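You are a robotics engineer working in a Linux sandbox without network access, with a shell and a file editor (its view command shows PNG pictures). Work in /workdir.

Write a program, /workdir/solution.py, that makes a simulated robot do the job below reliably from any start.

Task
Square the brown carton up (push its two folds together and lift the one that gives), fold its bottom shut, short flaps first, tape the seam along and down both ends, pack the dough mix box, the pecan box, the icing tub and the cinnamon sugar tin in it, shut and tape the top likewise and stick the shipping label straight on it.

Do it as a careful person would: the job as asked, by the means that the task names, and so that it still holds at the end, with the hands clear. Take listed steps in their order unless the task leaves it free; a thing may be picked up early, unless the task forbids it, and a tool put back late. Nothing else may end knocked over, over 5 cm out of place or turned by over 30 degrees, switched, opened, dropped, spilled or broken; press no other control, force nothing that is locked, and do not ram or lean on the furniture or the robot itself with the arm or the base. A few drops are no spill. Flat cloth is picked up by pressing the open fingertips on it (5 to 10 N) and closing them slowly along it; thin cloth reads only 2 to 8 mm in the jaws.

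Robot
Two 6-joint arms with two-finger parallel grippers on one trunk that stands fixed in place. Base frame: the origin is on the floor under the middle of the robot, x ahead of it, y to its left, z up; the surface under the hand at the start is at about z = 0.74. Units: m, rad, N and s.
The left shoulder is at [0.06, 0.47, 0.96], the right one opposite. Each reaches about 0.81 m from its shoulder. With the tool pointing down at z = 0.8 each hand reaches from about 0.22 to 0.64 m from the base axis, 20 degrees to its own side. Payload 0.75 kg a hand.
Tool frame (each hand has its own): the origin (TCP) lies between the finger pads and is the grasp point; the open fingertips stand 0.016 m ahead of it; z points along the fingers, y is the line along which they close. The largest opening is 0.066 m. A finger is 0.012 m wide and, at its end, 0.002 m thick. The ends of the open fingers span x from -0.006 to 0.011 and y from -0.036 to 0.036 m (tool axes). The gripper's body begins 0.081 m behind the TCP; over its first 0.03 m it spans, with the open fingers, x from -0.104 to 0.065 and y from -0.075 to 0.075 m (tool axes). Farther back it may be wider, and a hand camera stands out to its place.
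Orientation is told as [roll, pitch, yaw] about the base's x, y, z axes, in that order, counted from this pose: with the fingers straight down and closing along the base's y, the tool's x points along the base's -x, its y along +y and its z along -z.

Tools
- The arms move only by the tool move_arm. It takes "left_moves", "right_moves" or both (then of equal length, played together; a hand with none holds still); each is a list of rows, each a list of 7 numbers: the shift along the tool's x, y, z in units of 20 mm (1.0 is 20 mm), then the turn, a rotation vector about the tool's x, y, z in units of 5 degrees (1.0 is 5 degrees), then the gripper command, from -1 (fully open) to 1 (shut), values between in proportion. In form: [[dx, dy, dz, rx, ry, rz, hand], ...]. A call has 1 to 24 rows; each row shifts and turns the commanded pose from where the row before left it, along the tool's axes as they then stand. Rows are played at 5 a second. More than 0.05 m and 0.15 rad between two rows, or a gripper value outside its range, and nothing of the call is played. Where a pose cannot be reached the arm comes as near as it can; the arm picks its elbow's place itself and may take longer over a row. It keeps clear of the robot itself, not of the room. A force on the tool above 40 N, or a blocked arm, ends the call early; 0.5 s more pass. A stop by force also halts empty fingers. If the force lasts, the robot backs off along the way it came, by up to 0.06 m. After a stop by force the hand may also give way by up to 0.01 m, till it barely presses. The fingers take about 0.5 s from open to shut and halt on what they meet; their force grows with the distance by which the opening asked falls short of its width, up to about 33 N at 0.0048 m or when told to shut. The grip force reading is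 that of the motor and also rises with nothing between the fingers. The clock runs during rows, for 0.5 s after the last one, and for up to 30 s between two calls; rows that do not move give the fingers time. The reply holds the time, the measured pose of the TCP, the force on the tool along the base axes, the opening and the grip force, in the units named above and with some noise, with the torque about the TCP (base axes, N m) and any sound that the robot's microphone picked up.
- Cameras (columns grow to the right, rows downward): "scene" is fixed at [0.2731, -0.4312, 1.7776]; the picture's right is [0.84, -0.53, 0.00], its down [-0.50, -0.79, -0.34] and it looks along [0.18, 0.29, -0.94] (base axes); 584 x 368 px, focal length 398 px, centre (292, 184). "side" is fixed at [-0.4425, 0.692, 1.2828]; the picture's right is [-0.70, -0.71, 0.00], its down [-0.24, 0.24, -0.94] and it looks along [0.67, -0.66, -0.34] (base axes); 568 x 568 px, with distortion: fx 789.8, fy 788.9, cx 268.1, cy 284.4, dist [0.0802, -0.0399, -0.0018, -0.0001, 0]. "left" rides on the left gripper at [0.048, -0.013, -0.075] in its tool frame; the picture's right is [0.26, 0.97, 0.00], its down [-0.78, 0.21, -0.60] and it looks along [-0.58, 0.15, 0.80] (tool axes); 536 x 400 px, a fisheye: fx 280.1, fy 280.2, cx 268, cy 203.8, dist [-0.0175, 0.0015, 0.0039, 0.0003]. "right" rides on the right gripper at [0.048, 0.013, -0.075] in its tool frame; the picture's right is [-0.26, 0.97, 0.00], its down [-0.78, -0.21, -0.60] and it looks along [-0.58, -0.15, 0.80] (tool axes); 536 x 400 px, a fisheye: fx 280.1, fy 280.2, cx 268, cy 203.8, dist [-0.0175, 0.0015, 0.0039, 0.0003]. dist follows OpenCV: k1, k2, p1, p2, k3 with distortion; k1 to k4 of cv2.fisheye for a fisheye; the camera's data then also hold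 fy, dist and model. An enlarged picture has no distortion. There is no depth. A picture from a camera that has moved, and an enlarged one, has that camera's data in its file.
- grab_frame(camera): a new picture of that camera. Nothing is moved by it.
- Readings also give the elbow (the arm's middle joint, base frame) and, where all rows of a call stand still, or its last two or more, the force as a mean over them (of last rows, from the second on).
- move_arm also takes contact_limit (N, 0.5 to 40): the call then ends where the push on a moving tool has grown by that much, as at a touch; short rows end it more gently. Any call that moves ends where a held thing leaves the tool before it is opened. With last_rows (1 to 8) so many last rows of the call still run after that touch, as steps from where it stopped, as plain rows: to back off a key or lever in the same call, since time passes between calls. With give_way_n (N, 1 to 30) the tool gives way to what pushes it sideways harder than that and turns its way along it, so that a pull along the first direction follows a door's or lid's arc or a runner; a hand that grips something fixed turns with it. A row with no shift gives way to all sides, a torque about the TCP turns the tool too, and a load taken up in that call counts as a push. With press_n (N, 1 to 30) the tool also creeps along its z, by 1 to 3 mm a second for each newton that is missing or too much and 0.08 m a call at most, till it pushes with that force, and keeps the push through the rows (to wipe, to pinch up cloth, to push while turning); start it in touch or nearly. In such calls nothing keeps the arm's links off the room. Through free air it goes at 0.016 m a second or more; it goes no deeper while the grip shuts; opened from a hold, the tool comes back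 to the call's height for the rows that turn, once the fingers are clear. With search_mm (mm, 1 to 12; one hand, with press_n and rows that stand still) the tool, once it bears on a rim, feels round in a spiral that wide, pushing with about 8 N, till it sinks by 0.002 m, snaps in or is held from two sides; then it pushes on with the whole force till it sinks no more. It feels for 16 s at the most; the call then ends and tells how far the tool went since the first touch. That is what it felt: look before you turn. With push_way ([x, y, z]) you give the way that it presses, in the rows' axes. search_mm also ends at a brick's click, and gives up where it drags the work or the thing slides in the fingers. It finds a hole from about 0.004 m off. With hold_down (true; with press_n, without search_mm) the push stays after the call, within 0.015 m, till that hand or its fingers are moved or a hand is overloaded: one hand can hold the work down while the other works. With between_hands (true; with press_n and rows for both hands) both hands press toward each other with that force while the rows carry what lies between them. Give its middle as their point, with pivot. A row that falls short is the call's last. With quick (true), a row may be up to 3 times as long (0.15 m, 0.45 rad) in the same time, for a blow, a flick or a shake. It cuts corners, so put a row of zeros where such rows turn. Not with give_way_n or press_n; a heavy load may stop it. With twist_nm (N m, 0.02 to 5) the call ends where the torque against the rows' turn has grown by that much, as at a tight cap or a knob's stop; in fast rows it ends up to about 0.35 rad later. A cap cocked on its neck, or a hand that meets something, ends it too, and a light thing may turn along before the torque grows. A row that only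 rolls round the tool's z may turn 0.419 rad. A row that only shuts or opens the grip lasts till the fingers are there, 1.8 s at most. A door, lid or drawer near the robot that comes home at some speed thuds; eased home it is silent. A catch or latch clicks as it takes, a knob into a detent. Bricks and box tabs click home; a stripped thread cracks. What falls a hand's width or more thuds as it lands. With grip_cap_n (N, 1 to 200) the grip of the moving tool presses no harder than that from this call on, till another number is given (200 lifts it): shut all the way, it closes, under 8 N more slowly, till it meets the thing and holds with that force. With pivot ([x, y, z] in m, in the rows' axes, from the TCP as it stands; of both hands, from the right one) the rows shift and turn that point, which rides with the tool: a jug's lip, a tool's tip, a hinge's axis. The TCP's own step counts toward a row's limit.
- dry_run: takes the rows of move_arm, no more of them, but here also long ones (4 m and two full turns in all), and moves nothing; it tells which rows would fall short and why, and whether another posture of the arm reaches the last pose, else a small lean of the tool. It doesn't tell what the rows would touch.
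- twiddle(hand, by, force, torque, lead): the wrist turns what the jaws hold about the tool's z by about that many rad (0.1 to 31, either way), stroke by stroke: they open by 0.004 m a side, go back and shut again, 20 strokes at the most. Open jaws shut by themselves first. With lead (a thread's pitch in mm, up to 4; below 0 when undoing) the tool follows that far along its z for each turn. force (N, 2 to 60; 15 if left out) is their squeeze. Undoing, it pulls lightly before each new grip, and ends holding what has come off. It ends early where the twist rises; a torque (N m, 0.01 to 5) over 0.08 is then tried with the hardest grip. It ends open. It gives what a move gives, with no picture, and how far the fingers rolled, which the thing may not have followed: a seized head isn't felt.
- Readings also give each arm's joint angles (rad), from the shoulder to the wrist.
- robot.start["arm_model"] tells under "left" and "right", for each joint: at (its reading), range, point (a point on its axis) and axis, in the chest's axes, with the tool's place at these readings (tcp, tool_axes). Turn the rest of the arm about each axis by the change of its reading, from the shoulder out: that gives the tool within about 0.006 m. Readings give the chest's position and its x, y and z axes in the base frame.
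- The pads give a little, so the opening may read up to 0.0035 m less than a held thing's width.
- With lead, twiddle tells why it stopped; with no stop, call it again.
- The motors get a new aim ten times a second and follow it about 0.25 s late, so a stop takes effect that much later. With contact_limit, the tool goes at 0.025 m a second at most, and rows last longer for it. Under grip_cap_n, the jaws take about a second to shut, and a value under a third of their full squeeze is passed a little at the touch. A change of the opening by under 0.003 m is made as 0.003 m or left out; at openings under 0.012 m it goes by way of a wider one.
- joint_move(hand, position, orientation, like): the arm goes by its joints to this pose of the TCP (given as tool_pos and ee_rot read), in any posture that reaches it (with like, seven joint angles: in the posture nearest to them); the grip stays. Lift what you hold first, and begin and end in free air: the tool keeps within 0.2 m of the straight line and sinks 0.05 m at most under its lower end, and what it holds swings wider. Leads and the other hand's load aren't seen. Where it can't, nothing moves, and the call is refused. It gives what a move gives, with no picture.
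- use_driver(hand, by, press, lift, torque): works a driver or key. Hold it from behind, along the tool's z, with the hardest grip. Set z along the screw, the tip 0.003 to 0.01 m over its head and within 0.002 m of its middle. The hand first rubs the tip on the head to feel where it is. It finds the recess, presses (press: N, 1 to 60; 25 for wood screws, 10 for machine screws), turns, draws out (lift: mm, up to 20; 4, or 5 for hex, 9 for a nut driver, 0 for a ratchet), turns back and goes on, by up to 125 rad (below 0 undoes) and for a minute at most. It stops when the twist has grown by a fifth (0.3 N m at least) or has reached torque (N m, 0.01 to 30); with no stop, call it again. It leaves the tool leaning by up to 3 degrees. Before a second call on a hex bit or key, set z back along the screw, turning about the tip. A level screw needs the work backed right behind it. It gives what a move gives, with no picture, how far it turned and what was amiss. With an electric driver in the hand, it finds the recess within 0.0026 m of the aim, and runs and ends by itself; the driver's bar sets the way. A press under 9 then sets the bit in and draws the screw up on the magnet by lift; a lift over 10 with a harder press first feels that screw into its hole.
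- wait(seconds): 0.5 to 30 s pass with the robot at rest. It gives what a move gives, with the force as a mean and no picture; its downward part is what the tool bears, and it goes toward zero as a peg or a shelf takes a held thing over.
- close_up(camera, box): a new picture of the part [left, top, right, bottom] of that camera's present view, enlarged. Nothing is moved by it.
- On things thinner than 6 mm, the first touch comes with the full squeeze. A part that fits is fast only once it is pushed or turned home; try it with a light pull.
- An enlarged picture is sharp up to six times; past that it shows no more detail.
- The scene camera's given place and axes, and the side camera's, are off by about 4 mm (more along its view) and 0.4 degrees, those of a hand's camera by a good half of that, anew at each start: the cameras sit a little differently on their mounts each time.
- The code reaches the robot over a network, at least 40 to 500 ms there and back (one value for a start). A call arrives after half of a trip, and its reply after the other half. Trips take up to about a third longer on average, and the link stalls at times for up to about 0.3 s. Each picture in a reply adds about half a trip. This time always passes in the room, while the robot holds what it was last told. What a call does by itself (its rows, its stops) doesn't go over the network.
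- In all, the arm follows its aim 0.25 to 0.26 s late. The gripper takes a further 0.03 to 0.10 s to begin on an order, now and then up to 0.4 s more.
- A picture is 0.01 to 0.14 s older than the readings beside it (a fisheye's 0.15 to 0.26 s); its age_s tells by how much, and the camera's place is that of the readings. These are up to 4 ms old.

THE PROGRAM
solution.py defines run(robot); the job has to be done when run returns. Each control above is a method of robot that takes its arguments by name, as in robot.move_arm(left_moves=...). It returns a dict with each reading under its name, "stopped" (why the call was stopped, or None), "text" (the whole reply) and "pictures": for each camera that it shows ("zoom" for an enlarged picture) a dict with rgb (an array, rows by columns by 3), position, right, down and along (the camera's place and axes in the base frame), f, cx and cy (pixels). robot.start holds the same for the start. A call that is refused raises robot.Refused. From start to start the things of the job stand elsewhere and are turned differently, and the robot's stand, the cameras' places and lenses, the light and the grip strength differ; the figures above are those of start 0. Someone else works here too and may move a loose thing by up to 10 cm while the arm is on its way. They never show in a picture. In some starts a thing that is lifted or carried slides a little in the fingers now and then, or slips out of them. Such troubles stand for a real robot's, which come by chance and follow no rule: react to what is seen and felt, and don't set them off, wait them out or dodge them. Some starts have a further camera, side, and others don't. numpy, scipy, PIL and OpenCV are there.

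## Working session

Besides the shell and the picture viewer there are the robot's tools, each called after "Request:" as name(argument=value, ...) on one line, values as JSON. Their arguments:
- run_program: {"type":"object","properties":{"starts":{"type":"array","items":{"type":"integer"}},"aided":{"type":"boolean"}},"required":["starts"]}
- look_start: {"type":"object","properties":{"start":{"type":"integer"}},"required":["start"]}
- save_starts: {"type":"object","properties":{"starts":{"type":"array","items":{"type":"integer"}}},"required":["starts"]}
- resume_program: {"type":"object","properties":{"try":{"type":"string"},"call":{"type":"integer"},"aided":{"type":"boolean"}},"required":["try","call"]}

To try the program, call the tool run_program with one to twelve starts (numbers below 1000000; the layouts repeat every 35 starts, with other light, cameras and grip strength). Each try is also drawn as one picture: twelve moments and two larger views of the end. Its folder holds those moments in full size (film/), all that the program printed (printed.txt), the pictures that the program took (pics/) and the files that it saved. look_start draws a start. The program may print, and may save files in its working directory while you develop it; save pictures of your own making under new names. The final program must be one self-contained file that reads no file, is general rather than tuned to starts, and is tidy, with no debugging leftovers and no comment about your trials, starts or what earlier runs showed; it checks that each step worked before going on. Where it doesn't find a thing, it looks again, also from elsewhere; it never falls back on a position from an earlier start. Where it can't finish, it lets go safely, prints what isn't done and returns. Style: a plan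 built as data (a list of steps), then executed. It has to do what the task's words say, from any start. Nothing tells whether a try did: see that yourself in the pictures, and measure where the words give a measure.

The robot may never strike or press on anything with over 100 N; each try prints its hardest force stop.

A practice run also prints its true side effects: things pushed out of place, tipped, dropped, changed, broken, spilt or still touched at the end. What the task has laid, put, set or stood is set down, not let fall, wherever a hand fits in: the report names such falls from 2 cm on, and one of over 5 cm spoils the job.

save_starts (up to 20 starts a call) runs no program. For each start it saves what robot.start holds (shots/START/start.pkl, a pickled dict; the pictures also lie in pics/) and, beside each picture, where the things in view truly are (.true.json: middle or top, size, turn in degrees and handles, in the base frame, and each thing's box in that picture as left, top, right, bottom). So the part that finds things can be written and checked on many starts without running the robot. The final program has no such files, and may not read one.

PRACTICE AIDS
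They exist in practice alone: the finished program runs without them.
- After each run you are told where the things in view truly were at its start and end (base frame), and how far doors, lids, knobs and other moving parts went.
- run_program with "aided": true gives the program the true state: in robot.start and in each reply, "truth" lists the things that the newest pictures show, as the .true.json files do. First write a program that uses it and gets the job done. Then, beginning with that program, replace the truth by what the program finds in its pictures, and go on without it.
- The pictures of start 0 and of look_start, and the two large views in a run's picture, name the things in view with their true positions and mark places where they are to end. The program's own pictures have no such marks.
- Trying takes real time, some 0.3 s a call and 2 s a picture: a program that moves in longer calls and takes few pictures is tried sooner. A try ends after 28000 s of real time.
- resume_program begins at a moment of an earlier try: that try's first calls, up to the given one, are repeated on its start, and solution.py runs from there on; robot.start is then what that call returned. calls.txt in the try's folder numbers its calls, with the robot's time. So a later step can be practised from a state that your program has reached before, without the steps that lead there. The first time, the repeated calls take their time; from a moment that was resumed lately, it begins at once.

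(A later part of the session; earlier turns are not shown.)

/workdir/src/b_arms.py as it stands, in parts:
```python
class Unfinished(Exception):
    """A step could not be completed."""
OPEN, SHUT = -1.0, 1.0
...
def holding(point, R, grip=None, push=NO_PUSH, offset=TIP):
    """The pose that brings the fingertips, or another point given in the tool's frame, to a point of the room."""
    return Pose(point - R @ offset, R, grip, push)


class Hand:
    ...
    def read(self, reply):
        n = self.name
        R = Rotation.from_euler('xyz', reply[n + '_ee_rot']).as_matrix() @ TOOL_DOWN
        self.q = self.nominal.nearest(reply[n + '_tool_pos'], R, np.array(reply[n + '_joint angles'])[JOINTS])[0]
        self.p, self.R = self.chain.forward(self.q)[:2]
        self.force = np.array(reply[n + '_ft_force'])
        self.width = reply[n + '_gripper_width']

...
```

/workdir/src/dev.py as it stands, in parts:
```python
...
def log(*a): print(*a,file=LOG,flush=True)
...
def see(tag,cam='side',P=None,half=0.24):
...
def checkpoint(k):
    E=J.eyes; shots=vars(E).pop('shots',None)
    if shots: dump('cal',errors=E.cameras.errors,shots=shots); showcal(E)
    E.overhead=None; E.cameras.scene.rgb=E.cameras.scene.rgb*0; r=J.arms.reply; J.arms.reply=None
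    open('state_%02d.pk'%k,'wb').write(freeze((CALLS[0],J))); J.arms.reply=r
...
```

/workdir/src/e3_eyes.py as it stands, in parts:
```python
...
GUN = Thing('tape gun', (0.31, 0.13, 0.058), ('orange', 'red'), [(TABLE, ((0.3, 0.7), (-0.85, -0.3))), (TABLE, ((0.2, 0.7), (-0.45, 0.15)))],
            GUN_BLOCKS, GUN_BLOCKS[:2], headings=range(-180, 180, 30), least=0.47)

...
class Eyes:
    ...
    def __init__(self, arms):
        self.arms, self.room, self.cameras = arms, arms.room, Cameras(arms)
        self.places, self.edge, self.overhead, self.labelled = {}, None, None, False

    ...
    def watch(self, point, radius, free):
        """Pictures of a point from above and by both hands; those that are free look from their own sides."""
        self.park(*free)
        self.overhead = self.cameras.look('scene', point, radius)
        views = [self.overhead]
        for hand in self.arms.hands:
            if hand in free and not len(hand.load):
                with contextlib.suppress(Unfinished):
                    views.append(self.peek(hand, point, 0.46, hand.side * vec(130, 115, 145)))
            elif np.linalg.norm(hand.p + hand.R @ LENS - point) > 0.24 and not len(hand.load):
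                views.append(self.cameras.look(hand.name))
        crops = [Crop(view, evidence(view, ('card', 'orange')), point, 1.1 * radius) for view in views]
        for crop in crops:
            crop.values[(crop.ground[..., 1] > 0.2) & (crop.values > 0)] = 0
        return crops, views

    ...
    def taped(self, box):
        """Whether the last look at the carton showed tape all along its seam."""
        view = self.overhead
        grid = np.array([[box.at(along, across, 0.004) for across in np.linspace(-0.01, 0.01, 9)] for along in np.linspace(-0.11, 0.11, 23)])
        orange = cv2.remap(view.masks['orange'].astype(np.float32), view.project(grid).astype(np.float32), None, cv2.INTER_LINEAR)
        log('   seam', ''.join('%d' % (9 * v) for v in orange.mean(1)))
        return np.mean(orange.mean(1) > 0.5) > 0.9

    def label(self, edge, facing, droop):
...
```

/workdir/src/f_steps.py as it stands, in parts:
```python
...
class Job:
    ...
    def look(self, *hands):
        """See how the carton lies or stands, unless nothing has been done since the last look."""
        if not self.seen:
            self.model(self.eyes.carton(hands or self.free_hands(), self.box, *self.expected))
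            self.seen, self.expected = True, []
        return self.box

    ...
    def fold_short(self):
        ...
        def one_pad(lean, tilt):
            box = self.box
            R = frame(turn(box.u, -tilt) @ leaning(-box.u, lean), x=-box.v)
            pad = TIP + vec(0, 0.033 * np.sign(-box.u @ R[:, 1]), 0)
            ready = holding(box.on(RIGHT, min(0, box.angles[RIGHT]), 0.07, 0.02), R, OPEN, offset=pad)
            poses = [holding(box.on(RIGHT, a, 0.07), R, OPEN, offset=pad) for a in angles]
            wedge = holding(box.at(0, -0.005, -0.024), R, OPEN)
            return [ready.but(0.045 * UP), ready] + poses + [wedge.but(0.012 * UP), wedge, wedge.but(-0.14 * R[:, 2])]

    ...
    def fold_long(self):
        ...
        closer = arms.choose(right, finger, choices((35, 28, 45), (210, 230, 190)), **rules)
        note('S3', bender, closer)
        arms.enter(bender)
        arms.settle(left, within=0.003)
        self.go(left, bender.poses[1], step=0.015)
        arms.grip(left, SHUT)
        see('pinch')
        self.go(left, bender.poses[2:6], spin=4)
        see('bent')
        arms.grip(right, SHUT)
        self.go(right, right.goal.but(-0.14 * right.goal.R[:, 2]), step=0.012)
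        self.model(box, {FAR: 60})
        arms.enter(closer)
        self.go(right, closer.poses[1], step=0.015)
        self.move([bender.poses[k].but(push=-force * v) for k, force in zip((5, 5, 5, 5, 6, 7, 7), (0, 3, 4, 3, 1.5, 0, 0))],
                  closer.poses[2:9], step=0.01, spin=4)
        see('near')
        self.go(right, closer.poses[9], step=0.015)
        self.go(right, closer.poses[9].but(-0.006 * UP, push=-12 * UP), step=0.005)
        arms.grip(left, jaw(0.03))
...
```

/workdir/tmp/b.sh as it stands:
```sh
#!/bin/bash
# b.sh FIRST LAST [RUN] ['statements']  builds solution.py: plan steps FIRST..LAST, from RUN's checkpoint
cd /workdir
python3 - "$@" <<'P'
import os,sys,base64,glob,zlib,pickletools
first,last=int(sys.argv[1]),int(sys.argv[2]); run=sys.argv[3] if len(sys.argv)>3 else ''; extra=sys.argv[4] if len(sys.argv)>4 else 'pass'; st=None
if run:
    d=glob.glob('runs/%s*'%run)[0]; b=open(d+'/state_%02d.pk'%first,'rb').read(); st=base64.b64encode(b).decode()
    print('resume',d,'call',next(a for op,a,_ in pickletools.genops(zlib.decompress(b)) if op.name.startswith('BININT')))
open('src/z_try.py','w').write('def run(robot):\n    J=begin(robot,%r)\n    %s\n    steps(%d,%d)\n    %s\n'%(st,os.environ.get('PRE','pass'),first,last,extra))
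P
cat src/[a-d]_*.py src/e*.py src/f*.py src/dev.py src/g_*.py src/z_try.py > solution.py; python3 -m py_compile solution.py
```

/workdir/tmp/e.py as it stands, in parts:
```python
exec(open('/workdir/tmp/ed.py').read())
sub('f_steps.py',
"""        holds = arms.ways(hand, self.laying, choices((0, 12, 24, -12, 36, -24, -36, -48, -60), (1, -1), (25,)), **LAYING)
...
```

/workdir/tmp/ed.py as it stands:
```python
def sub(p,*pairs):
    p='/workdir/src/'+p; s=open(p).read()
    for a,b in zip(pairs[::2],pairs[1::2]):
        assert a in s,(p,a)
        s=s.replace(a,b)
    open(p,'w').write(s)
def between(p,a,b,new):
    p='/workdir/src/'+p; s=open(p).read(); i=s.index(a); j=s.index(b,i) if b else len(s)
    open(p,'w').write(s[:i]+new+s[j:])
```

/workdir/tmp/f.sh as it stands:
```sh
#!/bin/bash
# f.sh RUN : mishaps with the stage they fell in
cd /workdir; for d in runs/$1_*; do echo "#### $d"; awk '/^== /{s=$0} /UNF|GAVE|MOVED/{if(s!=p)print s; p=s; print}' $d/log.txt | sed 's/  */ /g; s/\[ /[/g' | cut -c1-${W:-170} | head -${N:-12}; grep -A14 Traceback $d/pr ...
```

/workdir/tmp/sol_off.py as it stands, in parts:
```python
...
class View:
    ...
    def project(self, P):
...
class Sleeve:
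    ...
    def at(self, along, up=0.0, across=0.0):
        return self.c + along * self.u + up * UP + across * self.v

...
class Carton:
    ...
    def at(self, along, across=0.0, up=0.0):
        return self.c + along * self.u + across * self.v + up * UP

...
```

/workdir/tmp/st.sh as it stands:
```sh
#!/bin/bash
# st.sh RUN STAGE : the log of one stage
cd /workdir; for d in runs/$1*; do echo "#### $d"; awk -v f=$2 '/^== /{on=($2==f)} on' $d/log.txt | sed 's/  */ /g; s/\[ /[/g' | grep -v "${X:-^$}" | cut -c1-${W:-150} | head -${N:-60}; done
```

```bash
cd /workdir; cp -r src tmp/src_bak4; python3 - <<'P'
exec(open('/workdir/tmp/ed.py').read())
sub('e3_eyes.py',"self.places, self.edge, self.overhead, self.labelled = {}, None, None, False","self.places, self.edge, self.views, self.labelled = {}, None, [], False",
"""        self.overhead = self.cameras.look('scene', point, radius)
        views = [self.overhead]
""","""        views = self.views = [self.cameras.look('scene', point, radius)]
""",
"""        view = self.overhead
        grid =""","""        grid =""",
"""        orange = cv2.remap(view.masks['orange'].astype(np.float32), view.project(grid).astype(np.float32), None, cv2.INTER_LINEAR)
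        log('   seam', ''.join('%d' % (9 * v) for v in orange.mean(1)))
        return np.mean(orange.mean(1) > 0.5) > 0.9
""","""        orange = np.array([cv2.remap(view.masks['orange'].astype(np.float32), view.project(grid).astype(np.float32), None,
                                     cv2.INTER_LINEAR).mean(1) for view in self.views])
        log('   seam', *(''.join('%d' % (9 * v) for v in row) for row in orange))
        return np.mean(orange.max(0) > 0.5) > 0.9
""","least=0.47","least=0.42")
sub('dev.py',"E.overhead=None;","E.views=[];")
sub('f_steps.py',"wedge = holding(box.at(0, -0.005, -0.024), R, OPEN)","wedge = holding(box.at(0.006, -0.005, -0.025), R, OPEN)",
"""        see('bent')
""","""        see('bent')
        if left.width > 0.009:
            raise Unfinished('the far flap catches on a short one')
""")
P
tmp/b.sh 0 21; cat src/e1_lens.py | sed -n 1,121p | cut -c1-160 | grep -n "masks\|def \|orange" 
```

```text
10:def landmarks(view):
30:def alike(a, b):
42:    def __init__(self, arms):
48:    def true(self, camera, view, q, error):
56:    def shoot(self, camera, point=None, radius=None):
69:    def develop(self, shot):
73:        view.masks = self.palettes[camera].sort(view.rgb)
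76:                view.masks[name] &= ~self.palettes[camera].blind
79:    def look(self, camera, point=None, radius=None):
82:    def calibrate(self, shots):
96:        def errors(x):
99:        def misses(x):
```

Request:
run_program(starts=[145,135,128,136,112,132], aided=true)

```text
start 145: the program ran to its end; ended at 1402 s after 1215 calls; force stops 0; side effects: kit icing is still touched; kit sugar is still touched; picture: runs/129_start145/film.png
truly, at the start (base frame, m): brown carton middle [0.501, -0.125, 0.742], turned -102.0 degrees; dough mix box middle [0.433, 0.224, 0.779], turned -92.0 degrees; brown carton inside top [0.452, -0.115, 0.828], turned -102.0 degrees; pecan box middle [0.334, 0.137, 0.771], turned -92.0 degrees; icing tub middle [0.346, 0.256, 0.774], turned -95.0 degrees; cinnamon sugar tin middle [0.423, 0.109, 0.78], turned -95.0 degrees; shipping label middle [0.571, 0.173, 0.815], turned -115.0 degrees; packing board middle [0.384, 0.185, 0.742], turned -95.0 degrees; brown carton front bottom flap middle [0.404, -0.105, 0.742], turned to 0.0 degrees (shut 90.0, open 0.0); brown carton back bottom flap middle [0.369, -0.271, 0.752], turned to 0.0 degrees (shut 90.0, open 0.0); brown carton left bottom flap middle [0.415, -0.071, 0.749], turned to 0.0 degrees (shut 90.0, open 0.0); brown carton right bottom flap middle [0.365, -0.306, 0.745], turned to -0.0 degrees (shut 90.0, open 0.0); brown carton back wall middle [0.465, -0.291, 0.752], turned to 178.0 degrees (shut 90.0, open 0.0); brown carton left wall middle [0.508, -0.091, 0.749], turned to 2.0 degrees (shut 90.0, open 0.0); label feeder middle [0.595, 0.162, 0.777], turned -115.0 degrees; brown carton left top flap middle [0.601, -0.111, 0.749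], turned to 0.0 degrees (shut 90.0, open 0.0)
truly, at the end (base frame, m): brown carton middle [0.477, -0.119, 0.797], turned -44.0 degrees; dough mix box middle [0.429, -0.239, 0.781], turned 137.0 degrees; brown carton inside top [0.417, -0.182, 0.748], turned -44.0 degrees; pecan box middle [0.411, -0.119, 0.773], turned 137.0 degrees; icing tub middle [0.086, 0.06, 0.862], turned -96.0 degrees; cinnamon sugar tin middle [-0.036, -0.059, 0.868], turned -96.0 degrees; shipping label middle [0.571, 0.173, 0.815], turned -115.0 degrees; brown carton back top flap middle [0.341, -0.253, 0.892], turned to -24.0 degrees (shut 90.0, open 0.0); brown carton right top flap middle [0.503, -0.264, 0.892], turned to 0.7 degrees (shut 90.0, open 0.0); brown carton back wall middle [0.353, -0.241, 0.797], turned to 87.9 degrees (shut 90.0, open 0.0); red tape gun middle [0.5, -0.563, 0.769], turned 2.0 degrees; brown carton right wall middle [0.503, -0.264, 0.797], turned to 92.1 degrees (shut 90.0, open 0.0); brown carton left top flap middle [0.326, -0.096, 0.892], turned to -0.8 degrees (shut 90.0, open 0.0); brown carton back bottom flap middle [0.383, -0.209, 0.742], turned to 90.0 degrees (shut 90.0, open 0.0); packing board middle [0.384, 0.185, 0.742], turned -95.0 degrees; brown carton right bottom flap middle [0.473, -0.233, 0.745], turned to 89.7 degrees (shut 90.0, open 0.0)
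truly, parts that move: brown carton front bottom flap turns from 90 (shut) to 0 (open) degrees: 0 at the start, -1.3 to 90.3 on the way, 90 at the end; brown carton back bottom flap turns from 90 (shut) to 0 (open) degrees: 0 at the start, -26.7 to 90.3 on the way, 90 at the end; brown carton left bottom flap turns from 90 (shut) to 0 (open) degrees: 0 at the start, 0 to 103.9 on the way, 89.7 at the end; brown carton right bottom flap turns from 90 (shut) to 0 (open) degrees: -0 at the start, -0 to 98 on the way, 89.7 at the end; brown carton back wall turns from 90 (shut) to 0 (open) degrees: 178 at the start, 45 to 178 on the way, 87.9 at the end; brown carton left wall turns from 90 (shut) to 0 (open) degrees: 2 at the start, 2 to 135 on the way, 92.1 at the end; brown carton left top flap turns from 90 (shut) to 0 (open) degrees: 0 at the start, -0.8 to 0 on the way, -0.8 at the end; brown carton front top flap turns from 90 (shut) to 0 (open) degrees: 0 at the start, -50.4 to 2.2 on the way, -19.4 at the end
319 the fold does not give
375 the fold does not give
434 the fold does not give
696 the right arm was stopped on its way: stopped (right hand): the held thing left the tool; the commanded pose is now the measured one
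1005 the icing tub is not to be seen
1072 the icing tub is not to be seen
1139 the icing tub is not to be seen
1206 the icing tub is not to be seen

start 135: the program ran to its end; ended at 1549 s after 1173 calls; force stops 0; side effects: none; picture: runs/129_start135/film.png
truly, at the start (base frame, m): brown carton middle [0.507, -0.198, 0.742], turned -72.0 degrees; dough mix box middle [0.53, 0.149, 0.779], turned -88.0 degrees; brown carton inside top [0.46, -0.214, 0.828], turned -72.0 degrees; pecan box middle [0.436, 0.056, 0.771], turned -88.0 degrees; icing tub middle [0.441, 0.176, 0.774], turned -91.0 degrees; cinnamon sugar tin middle [0.528, 0.034, 0.78], turned -91.0 degrees; shipping label middle [0.645, 0.08, 0.815], turned -95.0 degrees; brown carton left bottom flap middle [0.406, -0.194, 0.749], turned to 0.0 degrees (shut 90.0, open 0.0); brown carton front bottom flap middle [0.413, -0.229, 0.742], turned to 0.0 degrees (shut 90.0, open 0.0); packing board middle [0.483, 0.107, 0.742], turned -91.0 degrees; brown carton left wall middle [0.496, -0.165, 0.749], turned to 2.0 degrees (shut 90.0, open 0.0); brown carton back bottom flap middle [0.466, -0.39, 0.752], turned to 0.0 degrees (shut 90.0, open 0.0); brown carton left top flap middle [0.586, -0.135, 0.749], turned to 0.0 degrees (shut 90.0, open 0.0); brown carton right bottom flap middle [0.481, -0.422, 0.745], turned to -0.0 degrees (shut 90.0, open 0.0); brown carton back wall middle [0.56, -0.359, 0.752], turned to 178.0 degrees (shut 90.0, open 0.0); brown carton front top flap middle [0.601, -0.167, 0.742], turned to 0.0 degrees (shut 90.0, open 0.0)
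truly, at the end (base frame, m): brown carton middle [0.482, -0.241, 0.057], turned -111.0 degrees; dough mix box middle [0.343, -0.237, 0.041], turned 77.0 degrees; brown carton inside top [0.401, -0.21, 0.008], turned -111.0 degrees; pecan box middle [0.451, -0.165, 0.042], turned 0.0 degrees; icing tub middle [0.401, -0.105, 0.036], turned 97.0 degrees; cinnamon sugar tin middle [0.424, -0.322, 0.042], turned -103.0 degrees; shipping label middle [0.645, 0.08, 0.815], turned -95.0 degrees
truly, parts that move: brown carton left bottom flap turns from 90 (shut) to 0 (open) degrees: 0 at the start, 0 to 107.4 on the way, 89.8 at the end; brown carton front bottom flap turns from 90 (shut) to 0 (open) degrees: 0 at the start, -1.4 to 90.3 on the way, 90.1 at the end; brown carton left wall turns from 90 (shut) to 0 (open) degrees: 2 at the start, 2 to 135 on the way, 92 at the end; brown carton back bottom flap turns from 90 (shut) to 0 (open) degrees: 0 at the start, -16.9 to 90.3 on the way, 90.1 at the end; brown carton left top flap turns from 90 (shut) to 0 (open) degrees: 0 at the start, 0 to 110.3 on the way, 90 at the end; brown carton right bottom flap turns from 90 (shut) to 0 (open) degrees: -0 at the start, -0 to 100.8 on the way, 89.7 at the end; brown carton back wall turns from 90 (shut) to 0 (open) degrees: 178 at the start, 45 to 178 on the way, 88 at the end; brown carton front top flap turns from 90 (shut) to 0 (open) degrees: 0 at the start, -47.5 to 90.3 on the way, 90.3 at the end
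1017 the tape does not stick
1077 the tape does not stick
1137 the tape does not stick
1144 the right hand has no free way within its reach
1161 the tape gun does not lie in its place

start 128: the program ran to its end; ended at 1454 s after 1082 calls; force stops 0; side effects: none; picture: runs/129_start128/film.png
truly, at the start (base frame, m): brown carton middle [0.446, -0.153, 0.742], turned -114.0 degrees; dough mix box middle [0.321, 0.147, 0.779], turned 115.0 degrees; brown carton inside top [0.401, -0.133, 0.828], turned -114.0 degrees; pecan box middle [0.371, 0.269, 0.771], turned 115.0 degrees; icing tub middle [0.414, 0.157, 0.774], turned 112.0 degrees; cinnamon sugar tin middle [0.279, 0.254, 0.78], turned 112.0 degrees; shipping label middle [0.549, 0.126, 0.815], turned -106.0 degrees; packing board middle [0.348, 0.204, 0.742], turned 112.0 degrees; brown carton left bottom flap middle [0.374, -0.082, 0.749], turned to 0.0 degrees (shut 90.0, open 0.0); brown carton front bottom flap middle [0.356, -0.112, 0.742], turned to 0.0 degrees (shut 90.0, open 0.0); brown carton left wall middle [0.46, -0.121, 0.749], turned to 2.0 degrees (shut 90.0, open 0.0); brown carton back bottom flap middle [0.286, -0.267, 0.752], turned to 0.0 degrees (shut 90.0, open 0.0); label feeder middle [0.574, 0.119, 0.777], turned -106.0 degrees; brown carton back wall middle [0.376, -0.308, 0.752], turned to 178.0 degrees (shut 90.0, open 0.0); brown carton right bottom flap middle [0.275, -0.301, 0.745], turned to -0.0 degrees (shut 90.0, open 0.0); brown carton left top flap middle [0.547, -0.16, 0.749], turned to 0.0 degrees (shut 90.0, open 0.0)
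truly, at the end (base frame, m): brown carton middle [0.452, -0.121, 0.797], turned -44.0 degrees; dough mix box middle [0.392, -0.249, 0.781], turned 137.0 degrees; brown carton inside top [0.391, -0.183, 0.748], turned -44.0 degrees; pecan box middle [0.387, -0.116, 0.773], turned -38.0 degrees; icing tub middle [0.329, -0.167, 0.776], turned 8.0 degrees; cinnamon sugar tin middle [0.457, -0.2, 0.782], turned -144.0 degrees; shipping label middle [0.364, -0.212, 0.855], turned -133.0 degrees; brown carton back top flap middle [0.358, -0.212, 0.853], turned to 90.1 degrees (shut 90.0, open 0.0); brown carton back wall middle [0.328, -0.243, 0.797], turned to 88.7 degrees (shut 90.0, open 0.0); red tape gun middle [0.423, -0.586, 0.769], turned 6.0 degrees; brown carton right top flap middle [0.447, -0.236, 0.849], turned to 89.9 degrees (shut 90.0, open 0.0); brown carton right wall middle [0.477, -0.267, 0.797], turned to 91.3 degrees (shut 90.0, open 0.0); brown carton left top flap middle [0.333, -0.128, 0.849], turned to 89.9 degrees (shut 90.0, open 0.0); brown carton front top flap middle [0.422, -0.152, 0.853], turned to 90.2 degrees (shut 90.0, open 0.0); brown carton back bottom flap middle [0.358, -0.212, 0.742], turned to 90.0 degrees (shut 90.0, open 0.0); packing board middle [0.348, 0.204, 0.742], turned 112.0 degrees
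truly, parts that move: brown carton left bottom flap turns from 90 (shut) to 0 (open) degrees: 0 at the start, 0 to 104.1 on the way, 89.7 at the end; brown carton front bottom flap turns from 90 (shut) to 0 (open) degrees: 0 at the start, -1.4 to 90.3 on the way, 90 at the end; brown carton left wall turns from 90 (shut) to 0 (open) degrees: 2 at the start, 2 to 135 on the way, 91.3 at the end; brown carton back bottom flap turns from 90 (shut) to 0 (open) degrees: 0 at the start, -16.2 to 90.3 on the way, 90 at the end; brown carton back wall turns from 90 (shut) to 0 (open) degrees: 178 at the start, 45 to 178 on the way, 88.7 at the end; brown carton right bottom flap turns from 90 (shut) to 0 (open) degrees: -0 at the start, -0 to 97.4 on the way, 89.7 at the end; brown carton left top flap turns from 90 (shut) to 0 (open) degrees: 0 at the start, 0 to 103.6 on the way, 89.9 at the end; brown carton front top flap turns from 90 (shut) to 0 (open) degrees: 0 at the start, -50.6 to 90.3 on the way, 90.2 at the end
267 the fold does not give

start 136: the program ran to its end; ended at 876 s after 562 calls; force stops 0; side effects: kit mix is still touched; kit pecans is still touched; kit icing is still touched; kit sugar is still touched; picture: runs/129_start136/film.png
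truly, at the start (base frame, m): brown carton middle [0.495, -0.218, 0.742], turned -68.0 degrees; dough mix box middle [0.374, 0.091, 0.779], turned 109.0 degrees; brown carton inside top [0.449, -0.236, 0.828], turned -68.0 degrees; pecan box middle [0.436, 0.208, 0.771], turned 109.0 degrees; icing tub middle [0.468, 0.092, 0.774], turned 106.0 degrees; cinnamon sugar tin middle [0.342, 0.201, 0.78], turned 106.0 degrees; shipping label middle [0.581, 0.023, 0.815], turned -86.0 degrees; brown carton left bottom flap middle [0.394, -0.22, 0.749], turned to 0.0 degrees (shut 90.0, open 0.0); brown carton front bottom flap middle [0.403, -0.254, 0.742], turned to 0.0 degrees (shut 90.0, open 0.0); brown carton left wall middle [0.482, -0.185, 0.749], turned to 2.0 degrees (shut 90.0, open 0.0); brown carton back bottom flap middle [0.466, -0.412, 0.752], turned to 0.0 degrees (shut 90.0, open 0.0); packing board middle [0.406, 0.145, 0.742], turned 106.0 degrees; brown carton left top flap middle [0.57, -0.15, 0.749], turned to 0.0 degrees (shut 90.0, open 0.0); brown carton right bottom flap middle [0.483, -0.443, 0.745], turned to -0.0 degrees (shut 90.0, open 0.0); brown carton back wall middle [0.558, -0.375, 0.752], turned to 178.0 degrees (shut 90.0, open 0.0); brown carton front top flap middle [0.587, -0.181, 0.742], turned to 0.0 degrees (shut 90.0, open 0.0)
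truly, at the end (base frame, m): brown carton middle [0.306, -0.185, 0.881], turned -46.0 degrees; dough mix box middle [0.083, -0.059, 0.867], turned 60.0 degrees; brown carton inside top [0.369, -0.125, 0.931], turned -46.0 degrees; pecan box middle [-0.046, 0.058, 0.859], turned 1.0 degrees; icing tub middle [0.084, 0.062, 0.862], turned 45.0 degrees; cinnamon sugar tin middle [-0.044, -0.06, 0.868], turned 46.0 degrees; shipping label middle [0.581, 0.023, 0.815], turned -86.0 degrees; brown carton front bottom flap middle [0.337, -0.155, 0.937], turned to 90.0 degrees (shut 90.0, open 0.0); brown carton right bottom flap middle [0.421, -0.181, 0.933], turned to 89.7 degrees (shut 90.0, open 0.0); brown carton right wall middle [0.452, -0.211, 0.881], turned to 91.6 degrees (shut 90.0, open 0.0); brown carton front top flap middle [0.306, -0.185, 0.783], turned to 0.3 degrees (shut 90.0, open 0.0); red tape gun middle [0.514, -0.614, 0.769], turned 22.0 degrees; brown carton right top flap middle [0.451, -0.21, 0.787], turned to 1.4 degrees (shut 90.0, open 0.0); brown carton back bottom flap middle [0.396, -0.091, 0.937], turned to 90.0 degrees (shut 90.0, open 0.0); brown carton left bottom flap middle [0.313, -0.066, 0.933], turned to 89.7 degrees (shut 90.0, open 0.0)
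truly, parts that move: brown carton left bottom flap turns from 90 (shut) to 0 (open) degrees: 0 at the start, 0 to 106.9 on the way, 89.7 at the end; brown carton front bottom flap turns from 90 (shut) to 0 (open) degrees: 0 at the start, -1.4 to 90.3 on the way, 90 at the end; brown carton left wall turns from 90 (shut) to 0 (open) degrees: 2 at the start, 2 to 135 on the way, 91.6 at the end; brown carton back bottom flap turns from 90 (shut) to 0 (open) degrees: 0 at the start, -27.6 to 90.3 on the way, 90 at the end; brown carton left top flap turns from 90 (shut) to 0 (open) degrees: 0 at the start, 0 to 0 on the way, 0 at the end; brown carton right bottom flap turns from 90 (shut) to 0 (open) degrees: -0 at the start, -0 to 98.9 on the way, 89.7 at the end; brown carton back wall turns from 90 (shut) to 0 (open) degrees: 178 at the start, 45 to 178 on the way, 88.4 at the end; brown carton front top flap turns from 90 (shut) to 0 (open) degrees: 0 at the start, -3.6 to 2.9 on the way, 0.3 at the end
465 the tape does not stick
533 the tape does not stick
536 the right arm finds no free route
542 the right hand has no free way within its reach

start 112: the program ran to its end; ended at 1510 s after 1096 calls; force stops 0; side effects: none; picture: runs/129_start112/film.png
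truly, at the start (base frame, m): brown carton middle [0.516, -0.155, 0.742], turned -101.0 degrees; dough mix box middle [0.317, 0.114, 0.779], turned 82.0 degrees; brown carton inside top [0.467, -0.145, 0.828], turned -101.0 degrees; pecan box middle [0.426, 0.189, 0.771], turned 82.0 degrees; icing tub middle [0.4, 0.071, 0.774], turned 79.0 degrees; cinnamon sugar tin middle [0.339, 0.226, 0.78], turned 79.0 degrees; shipping label middle [0.553, 0.182, 0.815], turned -98.0 degrees; packing board middle [0.37, 0.147, 0.742], turned 79.0 degrees; brown carton left bottom flap middle [0.429, -0.102, 0.749], turned to 0.0 degrees (shut 90.0, open 0.0); brown carton front bottom flap middle [0.419, -0.136, 0.742], turned to 0.0 degrees (shut 90.0, open 0.0); brown carton back bottom flap middle [0.387, -0.303, 0.752], turned to 0.0 degrees (shut 90.0, open 0.0); brown carton left wall middle [0.522, -0.12, 0.749], turned to 2.0 degrees (shut 90.0, open 0.0); brown carton right bottom flap middle [0.384, -0.338, 0.745], turned to -0.0 degrees (shut 90.0, open 0.0); brown carton back wall middle [0.484, -0.322, 0.752], turned to 178.0 degrees (shut 90.0, open 0.0)
truly, at the end (base frame, m): brown carton middle [0.493, -0.113, 0.797], turned -45.0 degrees; dough mix box middle [0.435, -0.237, 0.781], turned 136.0 degrees; brown carton inside top [0.431, -0.174, 0.748], turned -45.0 degrees; pecan box middle [0.425, -0.108, 0.773], turned -44.0 degrees; icing tub middle [0.367, -0.158, 0.776], turned 11.0 degrees; cinnamon sugar tin middle [0.5, -0.183, 0.782], turned -145.0 degrees; shipping label middle [0.402, -0.199, 0.855], turned -135.0 degrees; brown carton back top flap middle [0.397, -0.202, 0.853], turned to 90.1 degrees (shut 90.0, open 0.0); brown carton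 back wall middle [0.366, -0.232, 0.797], turned to 88.4 degrees (shut 90.0, open 0.0); brown carton right top flap middle [0.486, -0.228, 0.849], turned to 89.9 degrees (shut 90.0, open 0.0); red tape gun middle [0.506, -0.61, 0.769], turned 5.0 degrees; brown carton right wall middle [0.515, -0.259, 0.797], turned to 91.6 degrees (shut 90.0, open 0.0); brown carton left top flap middle [0.373, -0.118, 0.849], turned to 89.9 degrees (shut 90.0, open 0.0); brown carton front top flap middle [0.462, -0.144, 0.853], turned to 90.2 degrees (shut 90.0, open 0.0); brown carton back bottom flap middle [0.397, -0.202, 0.742], turned to 90.0 degrees (shut 90.0, open 0.0); packing board middle [0.37, 0.147, 0.742], turned 79.0 degrees
truly, parts that move: brown carton left bottom flap turns from 90 (shut) to 0 (open) degrees: 0 at the start, -0.6 to 103.1 on the way, 89.7 at the end; brown carton front bottom flap turns from 90 (shut) to 0 (open) degrees: 0 at the start, -1.3 to 90.3 on the way, 90 at the end; brown carton back bottom flap turns from 90 (shut) to 0 (open) degrees: 0 at the start, -15.1 to 90.3 on the way, 90 at the end; brown carton left wall turns from 90 (shut) to 0 (open) degrees: 2 at the start, 2 to 135 on the way, 91.6 at the end; brown carton right bottom flap turns from 90 (shut) to 0 (open) degrees: -0 at the start, -0 to 96.7 on the way, 89.7 at the end; brown carton back wall turns from 90 (shut) to 0 (open) degrees: 178 at the start, 45 to 178 on the way, 88.4 at the end; brown carton back top flap turns from 90 (shut) to 0 (open) degrees: 0 at the start, -52.6 to 90.3 on the way, 90.1 at the end; brown carton left top flap turns from 90 (shut) to 0 (open) degrees: 0 at the start, 0 to 98.1 on the way, 89.9 at the end
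115 the left arm was stopped on its way: stopped (left hand): the held thing left the tool; the commanded pose is now the measured one

start 132: the program ran to its end; ended at 1352 s after 955 calls; force stops 0; side effects: none; picture: runs/129_start132/film.png
truly, at the start (base frame, m): brown carton middle [0.51, -0.035, 0.742], turned -90.0 degrees; dough mix box middle [0.503, 0.298, 0.779], turned -90.0 degrees; brown carton inside top [0.46, -0.035, 0.828], turned -90.0 degrees; pecan box middle [0.406, 0.209, 0.771], turned -90.0 degrees; icing tub middle [0.415, 0.328, 0.774], turned -93.0 degrees; cinnamon sugar tin middle [0.497, 0.183, 0.78], turned -93.0 degrees; shipping label middle [0.614, 0.21, 0.815], turned -90.0 degrees; brown carton front bottom flap middle [0.411, -0.035, 0.742], turned to 0.0 degrees (shut 90.0, open 0.0); brown carton left bottom flap middle [0.415, 0.0, 0.749], turned to 0.0 degrees (shut 90.0, open 0.0); brown carton back bottom flap middle [0.411, -0.205, 0.752], turned to 0.0 degrees (shut 90.0, open 0.0); brown carton right bottom flap middle [0.415, -0.24, 0.745], turned to -0.0 degrees (shut 90.0, open 0.0); packing board middle [0.455, 0.258, 0.742], turned -93.0 degrees; brown carton left wall middle [0.51, 0.0, 0.749], turned to 2.0 degrees (shut 90.0, open 0.0); brown carton back wall middle [0.51, -0.205, 0.752], turned to 178.0 degrees (shut 90.0, open 0.0); brown carton right wall middle [0.51, -0.24, 0.745], turned to 2.0 degrees (shut 90.0, open 0.0); brown carton left top flap middle [0.605, 0.0, 0.749], turned to 0.0 degrees (shut 90.0, open 0.0)
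truly, at the end (base frame, m): brown carton middle [0.498, -0.117, 0.797], turned -45.0 degrees; dough mix box middle [0.438, -0.241, 0.781], turned 135.0 degrees; shipping label middle [0.409, -0.207, 0.855], turned -136.0 degrees; brown carton back top flap middle [0.402, -0.205, 0.853], turned to 90.0 degrees (shut 90.0, open 0.0); brown carton back wall middle [0.371, -0.236, 0.797], turned to 87.9 degrees (shut 90.0, open 0.0); brown carton right top flap middle [0.492, -0.231, 0.849], turned to 89.9 degrees (shut 90.0, open 0.0); red tape gun middle [0.538, -0.463, 0.769], turned 11.0 degrees; brown carton right wall middle [0.521, -0.263, 0.797], turned to 92.1 degrees (shut 90.0, open 0.0); brown carton left top flap middle [0.378, -0.122, 0.849], turned to 89.9 degrees (shut 90.0, open 0.0); packing board middle [0.455, 0.258, 0.742], turned -93.0 degrees; brown carton back bottom flap middle [0.402, -0.205, 0.742], turned to 90.0 degrees (shut 90.0, open 0.0); brown carton front top flap middle [0.468, -0.148, 0.853], turned to 90.2 degrees (shut 90.0, open 0.0); brown carton right bottom flap middle [0.492, -0.231, 0.745], turned to 89.7 degrees (shut 90.0, open 0.0)
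truly, parts that move: brown carton front bottom flap turns from 90 (shut) to 0 (open) degrees: 0 at the start, -1.5 to 90.3 on the way, 90 at the end; brown carton left bottom flap turns from 90 (shut) to 0 (open) degrees: 0 at the start, 0 to 107.3 on the way, 89.7 at the end; brown carton back bottom flap turns from 90 (shut) to 0 (open) degrees: 0 at the start, -16.5 to 90.3 on the way, 90 at the end; brown carton right bottom flap turns from 90 (shut) to 0 (open) degrees: -0 at the start, -0 to 97.5 on the way, 89.7 at the end; brown carton left wall turns from 90 (shut) to 0 (open) degrees: 2 at the start, 2 to 135 on the way, 92.1 at the end; brown carton back wall turns from 90 (shut) to 0 (open) degrees: 178 at the start, 45 to 178 on the way, 87.9 at the end; brown carton right wall turns from 90 (shut) to 0 (open) degrees: 2 at the start, 2 to 135 on the way, 92.1 at the end; brown carton left top flap turns from 90 (shut) to 0 (open) degrees: 0 at the start, 0 to 105.9 on the way, 89.9 at the end
```

```bash
cd /workdir; tmp/f.sh 129; N=75 W=140 tmp/st.sh 129_start136 8
```

```text
#### runs/129_start112
== 2 set the pecan box aside #104
UNF #115 the left arm was stopped on its way: stopped (left hand): the held thing left the tool; th @ relay:1742 set_aside:1734 enter:553 travel:543 <genexpr>:543 jump:32
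== 13 pack the dough mix box #706
 MOVED dough mix box [-0.0005 0.005 0. ]
== 14 pack the pecan box #740
 MOVED pecan box [-0.0001 0.0048 0. ]
== 16 pack the cinnamon sugar tin #798
 MOVED cinnamon sugar tin [-0.0031 0.006 0. ]
#### runs/129_start128
== 4 set the cinnamon sugar tin aside #146
 MOVED cinnamon sugar tin [0.0023 -0.0036 0. ]
== 5 square the carton #171
UNF #267 the fold does not give @ unfold:1373
#### runs/129_start132
== 13 pack the dough mix box #571
 MOVED dough mix box [-0.0017 -0.0038 0. ]
#### runs/129_start135
== 8 tape the bottom #390
 MOVED tape gun [-0.0019 0.0036 0. ]
== 18 tape the top #941
UNF #1017 the tape does not stick @ tape:1876 lay:1853
UNF #1077 the tape does not stick @ tape:1876 lay:1853
UNF #1137 the tape does not stick @ tape:1876 lay:1853
UNF #1144 the right hand has no free way within its reach @ tape:1862 choose:2140 choose:500
GAVE UP tape the top
UNF #1161 the tape gun does not lie in its place @ let_go:2031 return_gun:1925
#### runs/129_start136
== 8 tape the bottom #382
 MOVED tape gun [-0.0061 0.0043 0. ]
UNF #465 the tape does not stick @ tape:1881 lay:1853
UNF #533 the tape does not stick @ tape:1881 lay:1853
UNF #536 the right arm finds no free route @ look:1219 carton:1076 watch:1061 park:990 travel:543 legs:535
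UNF #542 the right hand has no free way within its reach @ tape:1862 choose:2140 choose:500
GAVE UP tape the bottom
#### runs/129_start145
== 5 square the carton #172
UNF #319 the fold does not give @ unfold:1373
UNF #375 the fold does not give @ unfold:1373
UNF #434 the fold does not give @ unfold:1373
== 8 tape the bottom #604
UNF #696 the right arm was stopped on its way: stopped (right hand): the held thing left the tool; @ return_gun:1918 travel:543 <genexpr>:543 jump:326
== 15 pack the icing tub #944
UNF #1005 the icing tub is not to be seen @ pack:1748 pick:1697 reach_for:1670 again:1057 find:1047
UNF #1072 the icing tub is not to be seen @ pack:1748 pick:1697 reach_for:1670 again:1057 find:1047
UNF #1139 the icing tub is not to be seen @ pack:1748 pick:1697 reach_for:1670 again:1057 find:1047
UNF #1206 the icing tub is not to be seen @ pack:1748 pick:1697 reach_for:1670 again:1057 find:1047
GAVE UP pack the icing tub
#### runs/129_start136
== 8 tape the bottom #382
 Carton [0.451 -0.184 54.24 90. 90. 90. 90. ] [0.9 0.03 0.14] | BOX395,-253,881/y-37/t90 Kt5 lw92
 MOVED tape gun [-0.0061 0.0043 0. ]
gun r (0,0,15) m2.00
gun #402 |l e[0 -3 15] F[0 -2 17] w65.6 |r e[-2 0 -7] F[7 -6 -5] w21.6 GUN-311,-297,126/t5
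tape l (48,45) m1.97 | r (-4,-15,-70) m1.95
-0.136 -0.038 #421 vuz[11 -123 -39] lag[-4 -12 1] w22.0 *rip GUN0,-161,103/t88
-0.136 -0.038 #422 vuz[12 -116 -41] lag[-5 -9 3] w22.4 GUN2,-155,102/t88
-0.136 -0.038 #423 vuz[12 -113 -41] lag[-5 -5 3] w22.6 GUN1,-152,103/t88
-0.136 -0.038 #424 vuz[10 -113 -41] lag[-3 -1 3] w22.6 BOX394,-254,881/y-37/t90 GUN-1,-151,103/t88
-0.136 -0.029 #425 vuz[7 -113 -34] lag[0 0 5] w22.6 GUN-3,-150,110/t88
-0.136 -0.020 #426 vuz[8 -113 -22] lag[-1 -1 2] w22.6 *rip GUN-2,-150,122/t88
-0.136 -0.010 #427 vuz[8 -113 -13] lag[-1 0 3] w22.6 *rip GUN-2,-150,132/t88
-0.136 0.000 #428 vuz[8 -113 -3] lag[-1 0 3] w22.6 GUN-2,-150,141/t88
-0.132 0.018 #429 vuz[7 -107 15] lag[0 -2 3] w22.6 *rip GUN-4,-146,159/t88
-0.120 0.019 #430 vuz[3 -105 17] lag[4 8 2] w22.6 GUN-10,-145,160/t88
-0.120 0.014 #431 vuz[-9 -115 -3] lag[16 18 17] w22.6 GUN-16,-149,142/t86
-0.120 0.014 #432 vuz[-9 -115 -17] lag[16 18 18] w22.6 GUN-16,-149,128/t86
-0.106 0.014 #433 vuz[-15 -115 -30] lag[22 32 16] w22.6 GUN-21,-140,117/t86
-0.092 0.014 #434 vuz[-18 -114 -37] lag[25 45 11] w22.6 BOX393,-254,881/y-37/t90 GUN-25,-132,111/t86
-0.078 0.014 #435 vuz[-20 -115 -38] lag[27 60 3] w22.8 *snap BOX391,-254,881/y-37/t90 GUN-29,-126,111/t87
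-0.120 0.014 #438 vuz[6 -105 -50] lag[12 8 12] w22.4 BOX383,-245,881/y-38/t90 GUN-3,-139,94/t87
-0.106 0.014 #439 vuz[0 -105 -64] lag[18 22 17] w22.4 *snap GUN-8,-133,82/t86
-0.092 0.014 #440 vuz[-4 -108 -70] lag[22 39 9] w22.4 BOX382,-246,881/y-38/t90 GUN-14,-129,77/t87
-0.078 0.014 #441 vuz[-5 -109 -70] lag[23 54 2] w22.6 BOX381,-247,881/y-38/t90 GUN-18,-123,78/t88
-0.120 0.014 #444 vuz[-16 -100 -85] lag[12 3 15] w22.0 BOX374,-240,881/y-37/t90 GUN-25,-135,57/t86
-0.106 0.014 #445 vuz[-22 -101 -98] lag[18 18 16] w22.0 GUN-29,-128,46/t86
-0.092 0.014 #446 vuz[-24 -107 -101] lag[20 38 6] w22.0 BOX372,-243,881/y-38/t90 GUN-34,-125,45/t86
-0.078 0.014 #447 vuz[-28 -108 -101] lag[24 53 1] w22.2 BOX368,-243,881/y-38/t90 GUN-39,-120,47/t86
-0.120 0.014 #450 vuz[16 -96 -118] lag[13 -1 18] w21.6 BOX365,-230,881/y-40/t90 GUN8,-130,22/t86
-0.106 0.014 #451 vuz[11 -94 -134] lag[18 11 19] w21.6 BOX364,-230,881/y-40/t90 GUN3,-122,8/t86
-0.092 0.014 #452 vuz[6 -99 -144] lag[23 30 14] w21.6 BOX362,-233,881/y-40/t90 GUN-2,-120,-1/t86
-0.078 0.014 #453 vuz[3 -105 -148] lag[26 50 7] w21.6 BOX360,-235,881/y-40/t90 GUN-8,-119,-4/t87
-0.120 0.014 #456 vuz[-26 -93 -161] lag[11 -4 15] w21.6 BOX351,-227,881/y-39/t90 GUN-35,-128,-21/t86
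-0.106 0.014 #457 vuz[-29 -79 -176] lag[14 -3 18] w21.6 GUN-36,-110,-35/t86
-0.092 0.014 #458 vuz[-27 -83 -178] lag[12 14 6] w21.6 GUN-39,-107,-35/t87
-0.078 0.014 #459 vuz[-32 -89 -178] lag[17 34 1] w21.6 BOX347,-230,881/y-39/t90 GUN-47,-107,-34/t88
-0.120 0.014 #462 vuz[7 -98 -178] lag[0 1 0] w21.6 BOX349,-220,881/y-40/t90 GUN-8,-129,-38/t88
-0.106 0.014 #463 vuz[2 -88 -178] lag[5 5 0] w21.6 GUN-11,-114,-37/t88
-0.092 0.014 #464 vuz[1 -82 -178] lag[6 14 0] w21.6 BOX348,-221,881/y-40/t90 GUN-14,-105,-36/t88
-0.078 0.014 #465 vuz[-7 -86 -178] lag[14 31 0] w21.6 BOX343,-227,881/y-40/t90 GUN-23,-103,-35/t88
UNF #465 the tape does not stick @ tape:1881 lay:1853
failed #466 |l e[4 0 15] F[0 0 26] w65.6 |r e[15 -29 0] F[18 -1 2] w21.6 
 Carton [0.401 -0.16 48.24 90. 90. 90. 90. ] [0.68 0.04 0.15] | BOX344,-225,881/y-40/t90 Ft3 lw92
tape l (48,45) m1.97 | r (-4,-15,-62) m1.92
-0.136 -0.038 #489 vuz[11 -126 -40] lag[-4 -13 2] w22.0 *rip BOX345,-224,881/y-40/t90 GUN0,-165,99/t88
-0.136 -0.038 #490 vuz[12 -120 -41] lag[-5 -8 3] w22.4 GUN1,-159,99/t88
-0.136 -0.038 #491 vuz[11 -116 -41] lag[-4 -6 3] w22.6 GUN0,-154,100/t88
-0.136 -0.038 #492 vuz[10 -116 -41] lag[-3 -1 3] w22.8 GUN-1,-154,101/t88
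-0.136 -0.029 #493 vuz[6 -116 -34] lag[1 0 5] w22.8 GUN-3,-153,108/t88
-0.136 -0.020 #494 vuz[8 -115 -24] lag[-1 0 4] w22.8 GUN-3,-153,118/t88
-0.136 -0.010 #495 vuz[7 -115 -13] lag[0 0 3] w22.8 GUN-3,-152,129/t88
-0.136 0.000 #496 vuz[6 -115 -3] lag[1 0 3] w22.8 GUN-3,-152,139/t88
-0.136 -0.029 #499 vuz[19 -114 -34] lag[-1 -2 5] w23.2 GUN9,-152,106/t88
-0.136 -0.020 #500 vuz[17 -114 -26] lag[1 0 6] w23.2 *rip GUN7,-152,114/t87
-0.136 -0.010 #501 vuz[18 -113 -15] lag[0 0 5] w23.2 GUN8,-151,125/t88
-0.136 0.000 #502 vuz[18 -114 -4] lag[0 0 4] w23.2 *rip GUN7,-152,136/t88
-0.132 0.018 #503 vuz[16 -110 16] lag[2 1 2] w22.8 *rip GUN5,-150,155/t88
-0.120 0.019 #504 vuz[13 -110 16] lag[5 13 3] w22.8 GUN1,-150,155/t88
-0.120 0.014 #505 vuz[5 -117 0] lag[13 19 14] w22.8 GUN-3,-151,142/t86
-0.120 0.014 #506 vuz[4 -117 -14] lag[14 19 17] w22.8 GUN-3,-151,128/t86
-0.106 0.014 #507 vuz[2 -116 -26] lag[16 32 15] w22.8 GUN-5,-141,118/t86
-0.092 0.014 #508 vuz[0 -116 -33] lag[18 46 10] w22.8 GUN-7,-134,112/t86
-0.078 0.014 #509 vuz[0 -117 -34] lag[18 61 3] w23.0 *snap GUN-11,-129,112/t87
-0.120 0.014 #512 vuz[-15 -105 -45] lag[11 7 12] w22.6 BOX334,-213,881/y-41/t90 GUN-24,-141,95/t86
-0.106 0.014 #513 vuz[-19 -105 -57] lag[15 22 14] w22.6 GUN-27,-133,86/t86
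-0.092 0.014 #514 vuz[-19 -107 -60] lag[15 38 6] w22.6 GUN-30,-129,84/t87
-0.078 0.014 #515 vuz[-19 -109 -60] lag[15 53 2] w22.8 GUN-31,-124,85/t88
-0.120 0.014 #518 vuz[18 -101 -74] lag[11 4 14] w22.0 BOX329,-202,881/y-42/t90 GUN8,-136,64/t87
-0.106 0.014 #519 vuz[14 -101 -88] lag[15 18 17] w22.0 BOX328,-203,881/y-42/t90 GUN6,-128,52/t86
-0.092 0.014 #520 vuz[14 -106 -91] lag[15 37 6] w22.0 BOX326,-205,881/y-42/t90 GUN3,-126,51/t85
-0.078 0.014 #521 vuz[14 -108 -91] lag[15 52 1] w22.4 BOX325,-206,881/y-42/t90 GUN2,-122,52/t85
-0.120 0.014 #524 vuz[-26 -102 -105] lag[11 4 14] w22.0 BOX323,-208,881/y-42/t90 GUN-36,-137,33/t87
-0.106 0.014 #525 vuz[-29 -107 -111] lag[14 23 9] w22.0 GUN-39,-135,28/t87
-0.092 0.014 #526 vuz[-30 -103 -115] lag[15 34 6] w22.0 BOX317,-201,881/y-44/t90 GUN-42,-124,26/t86
```

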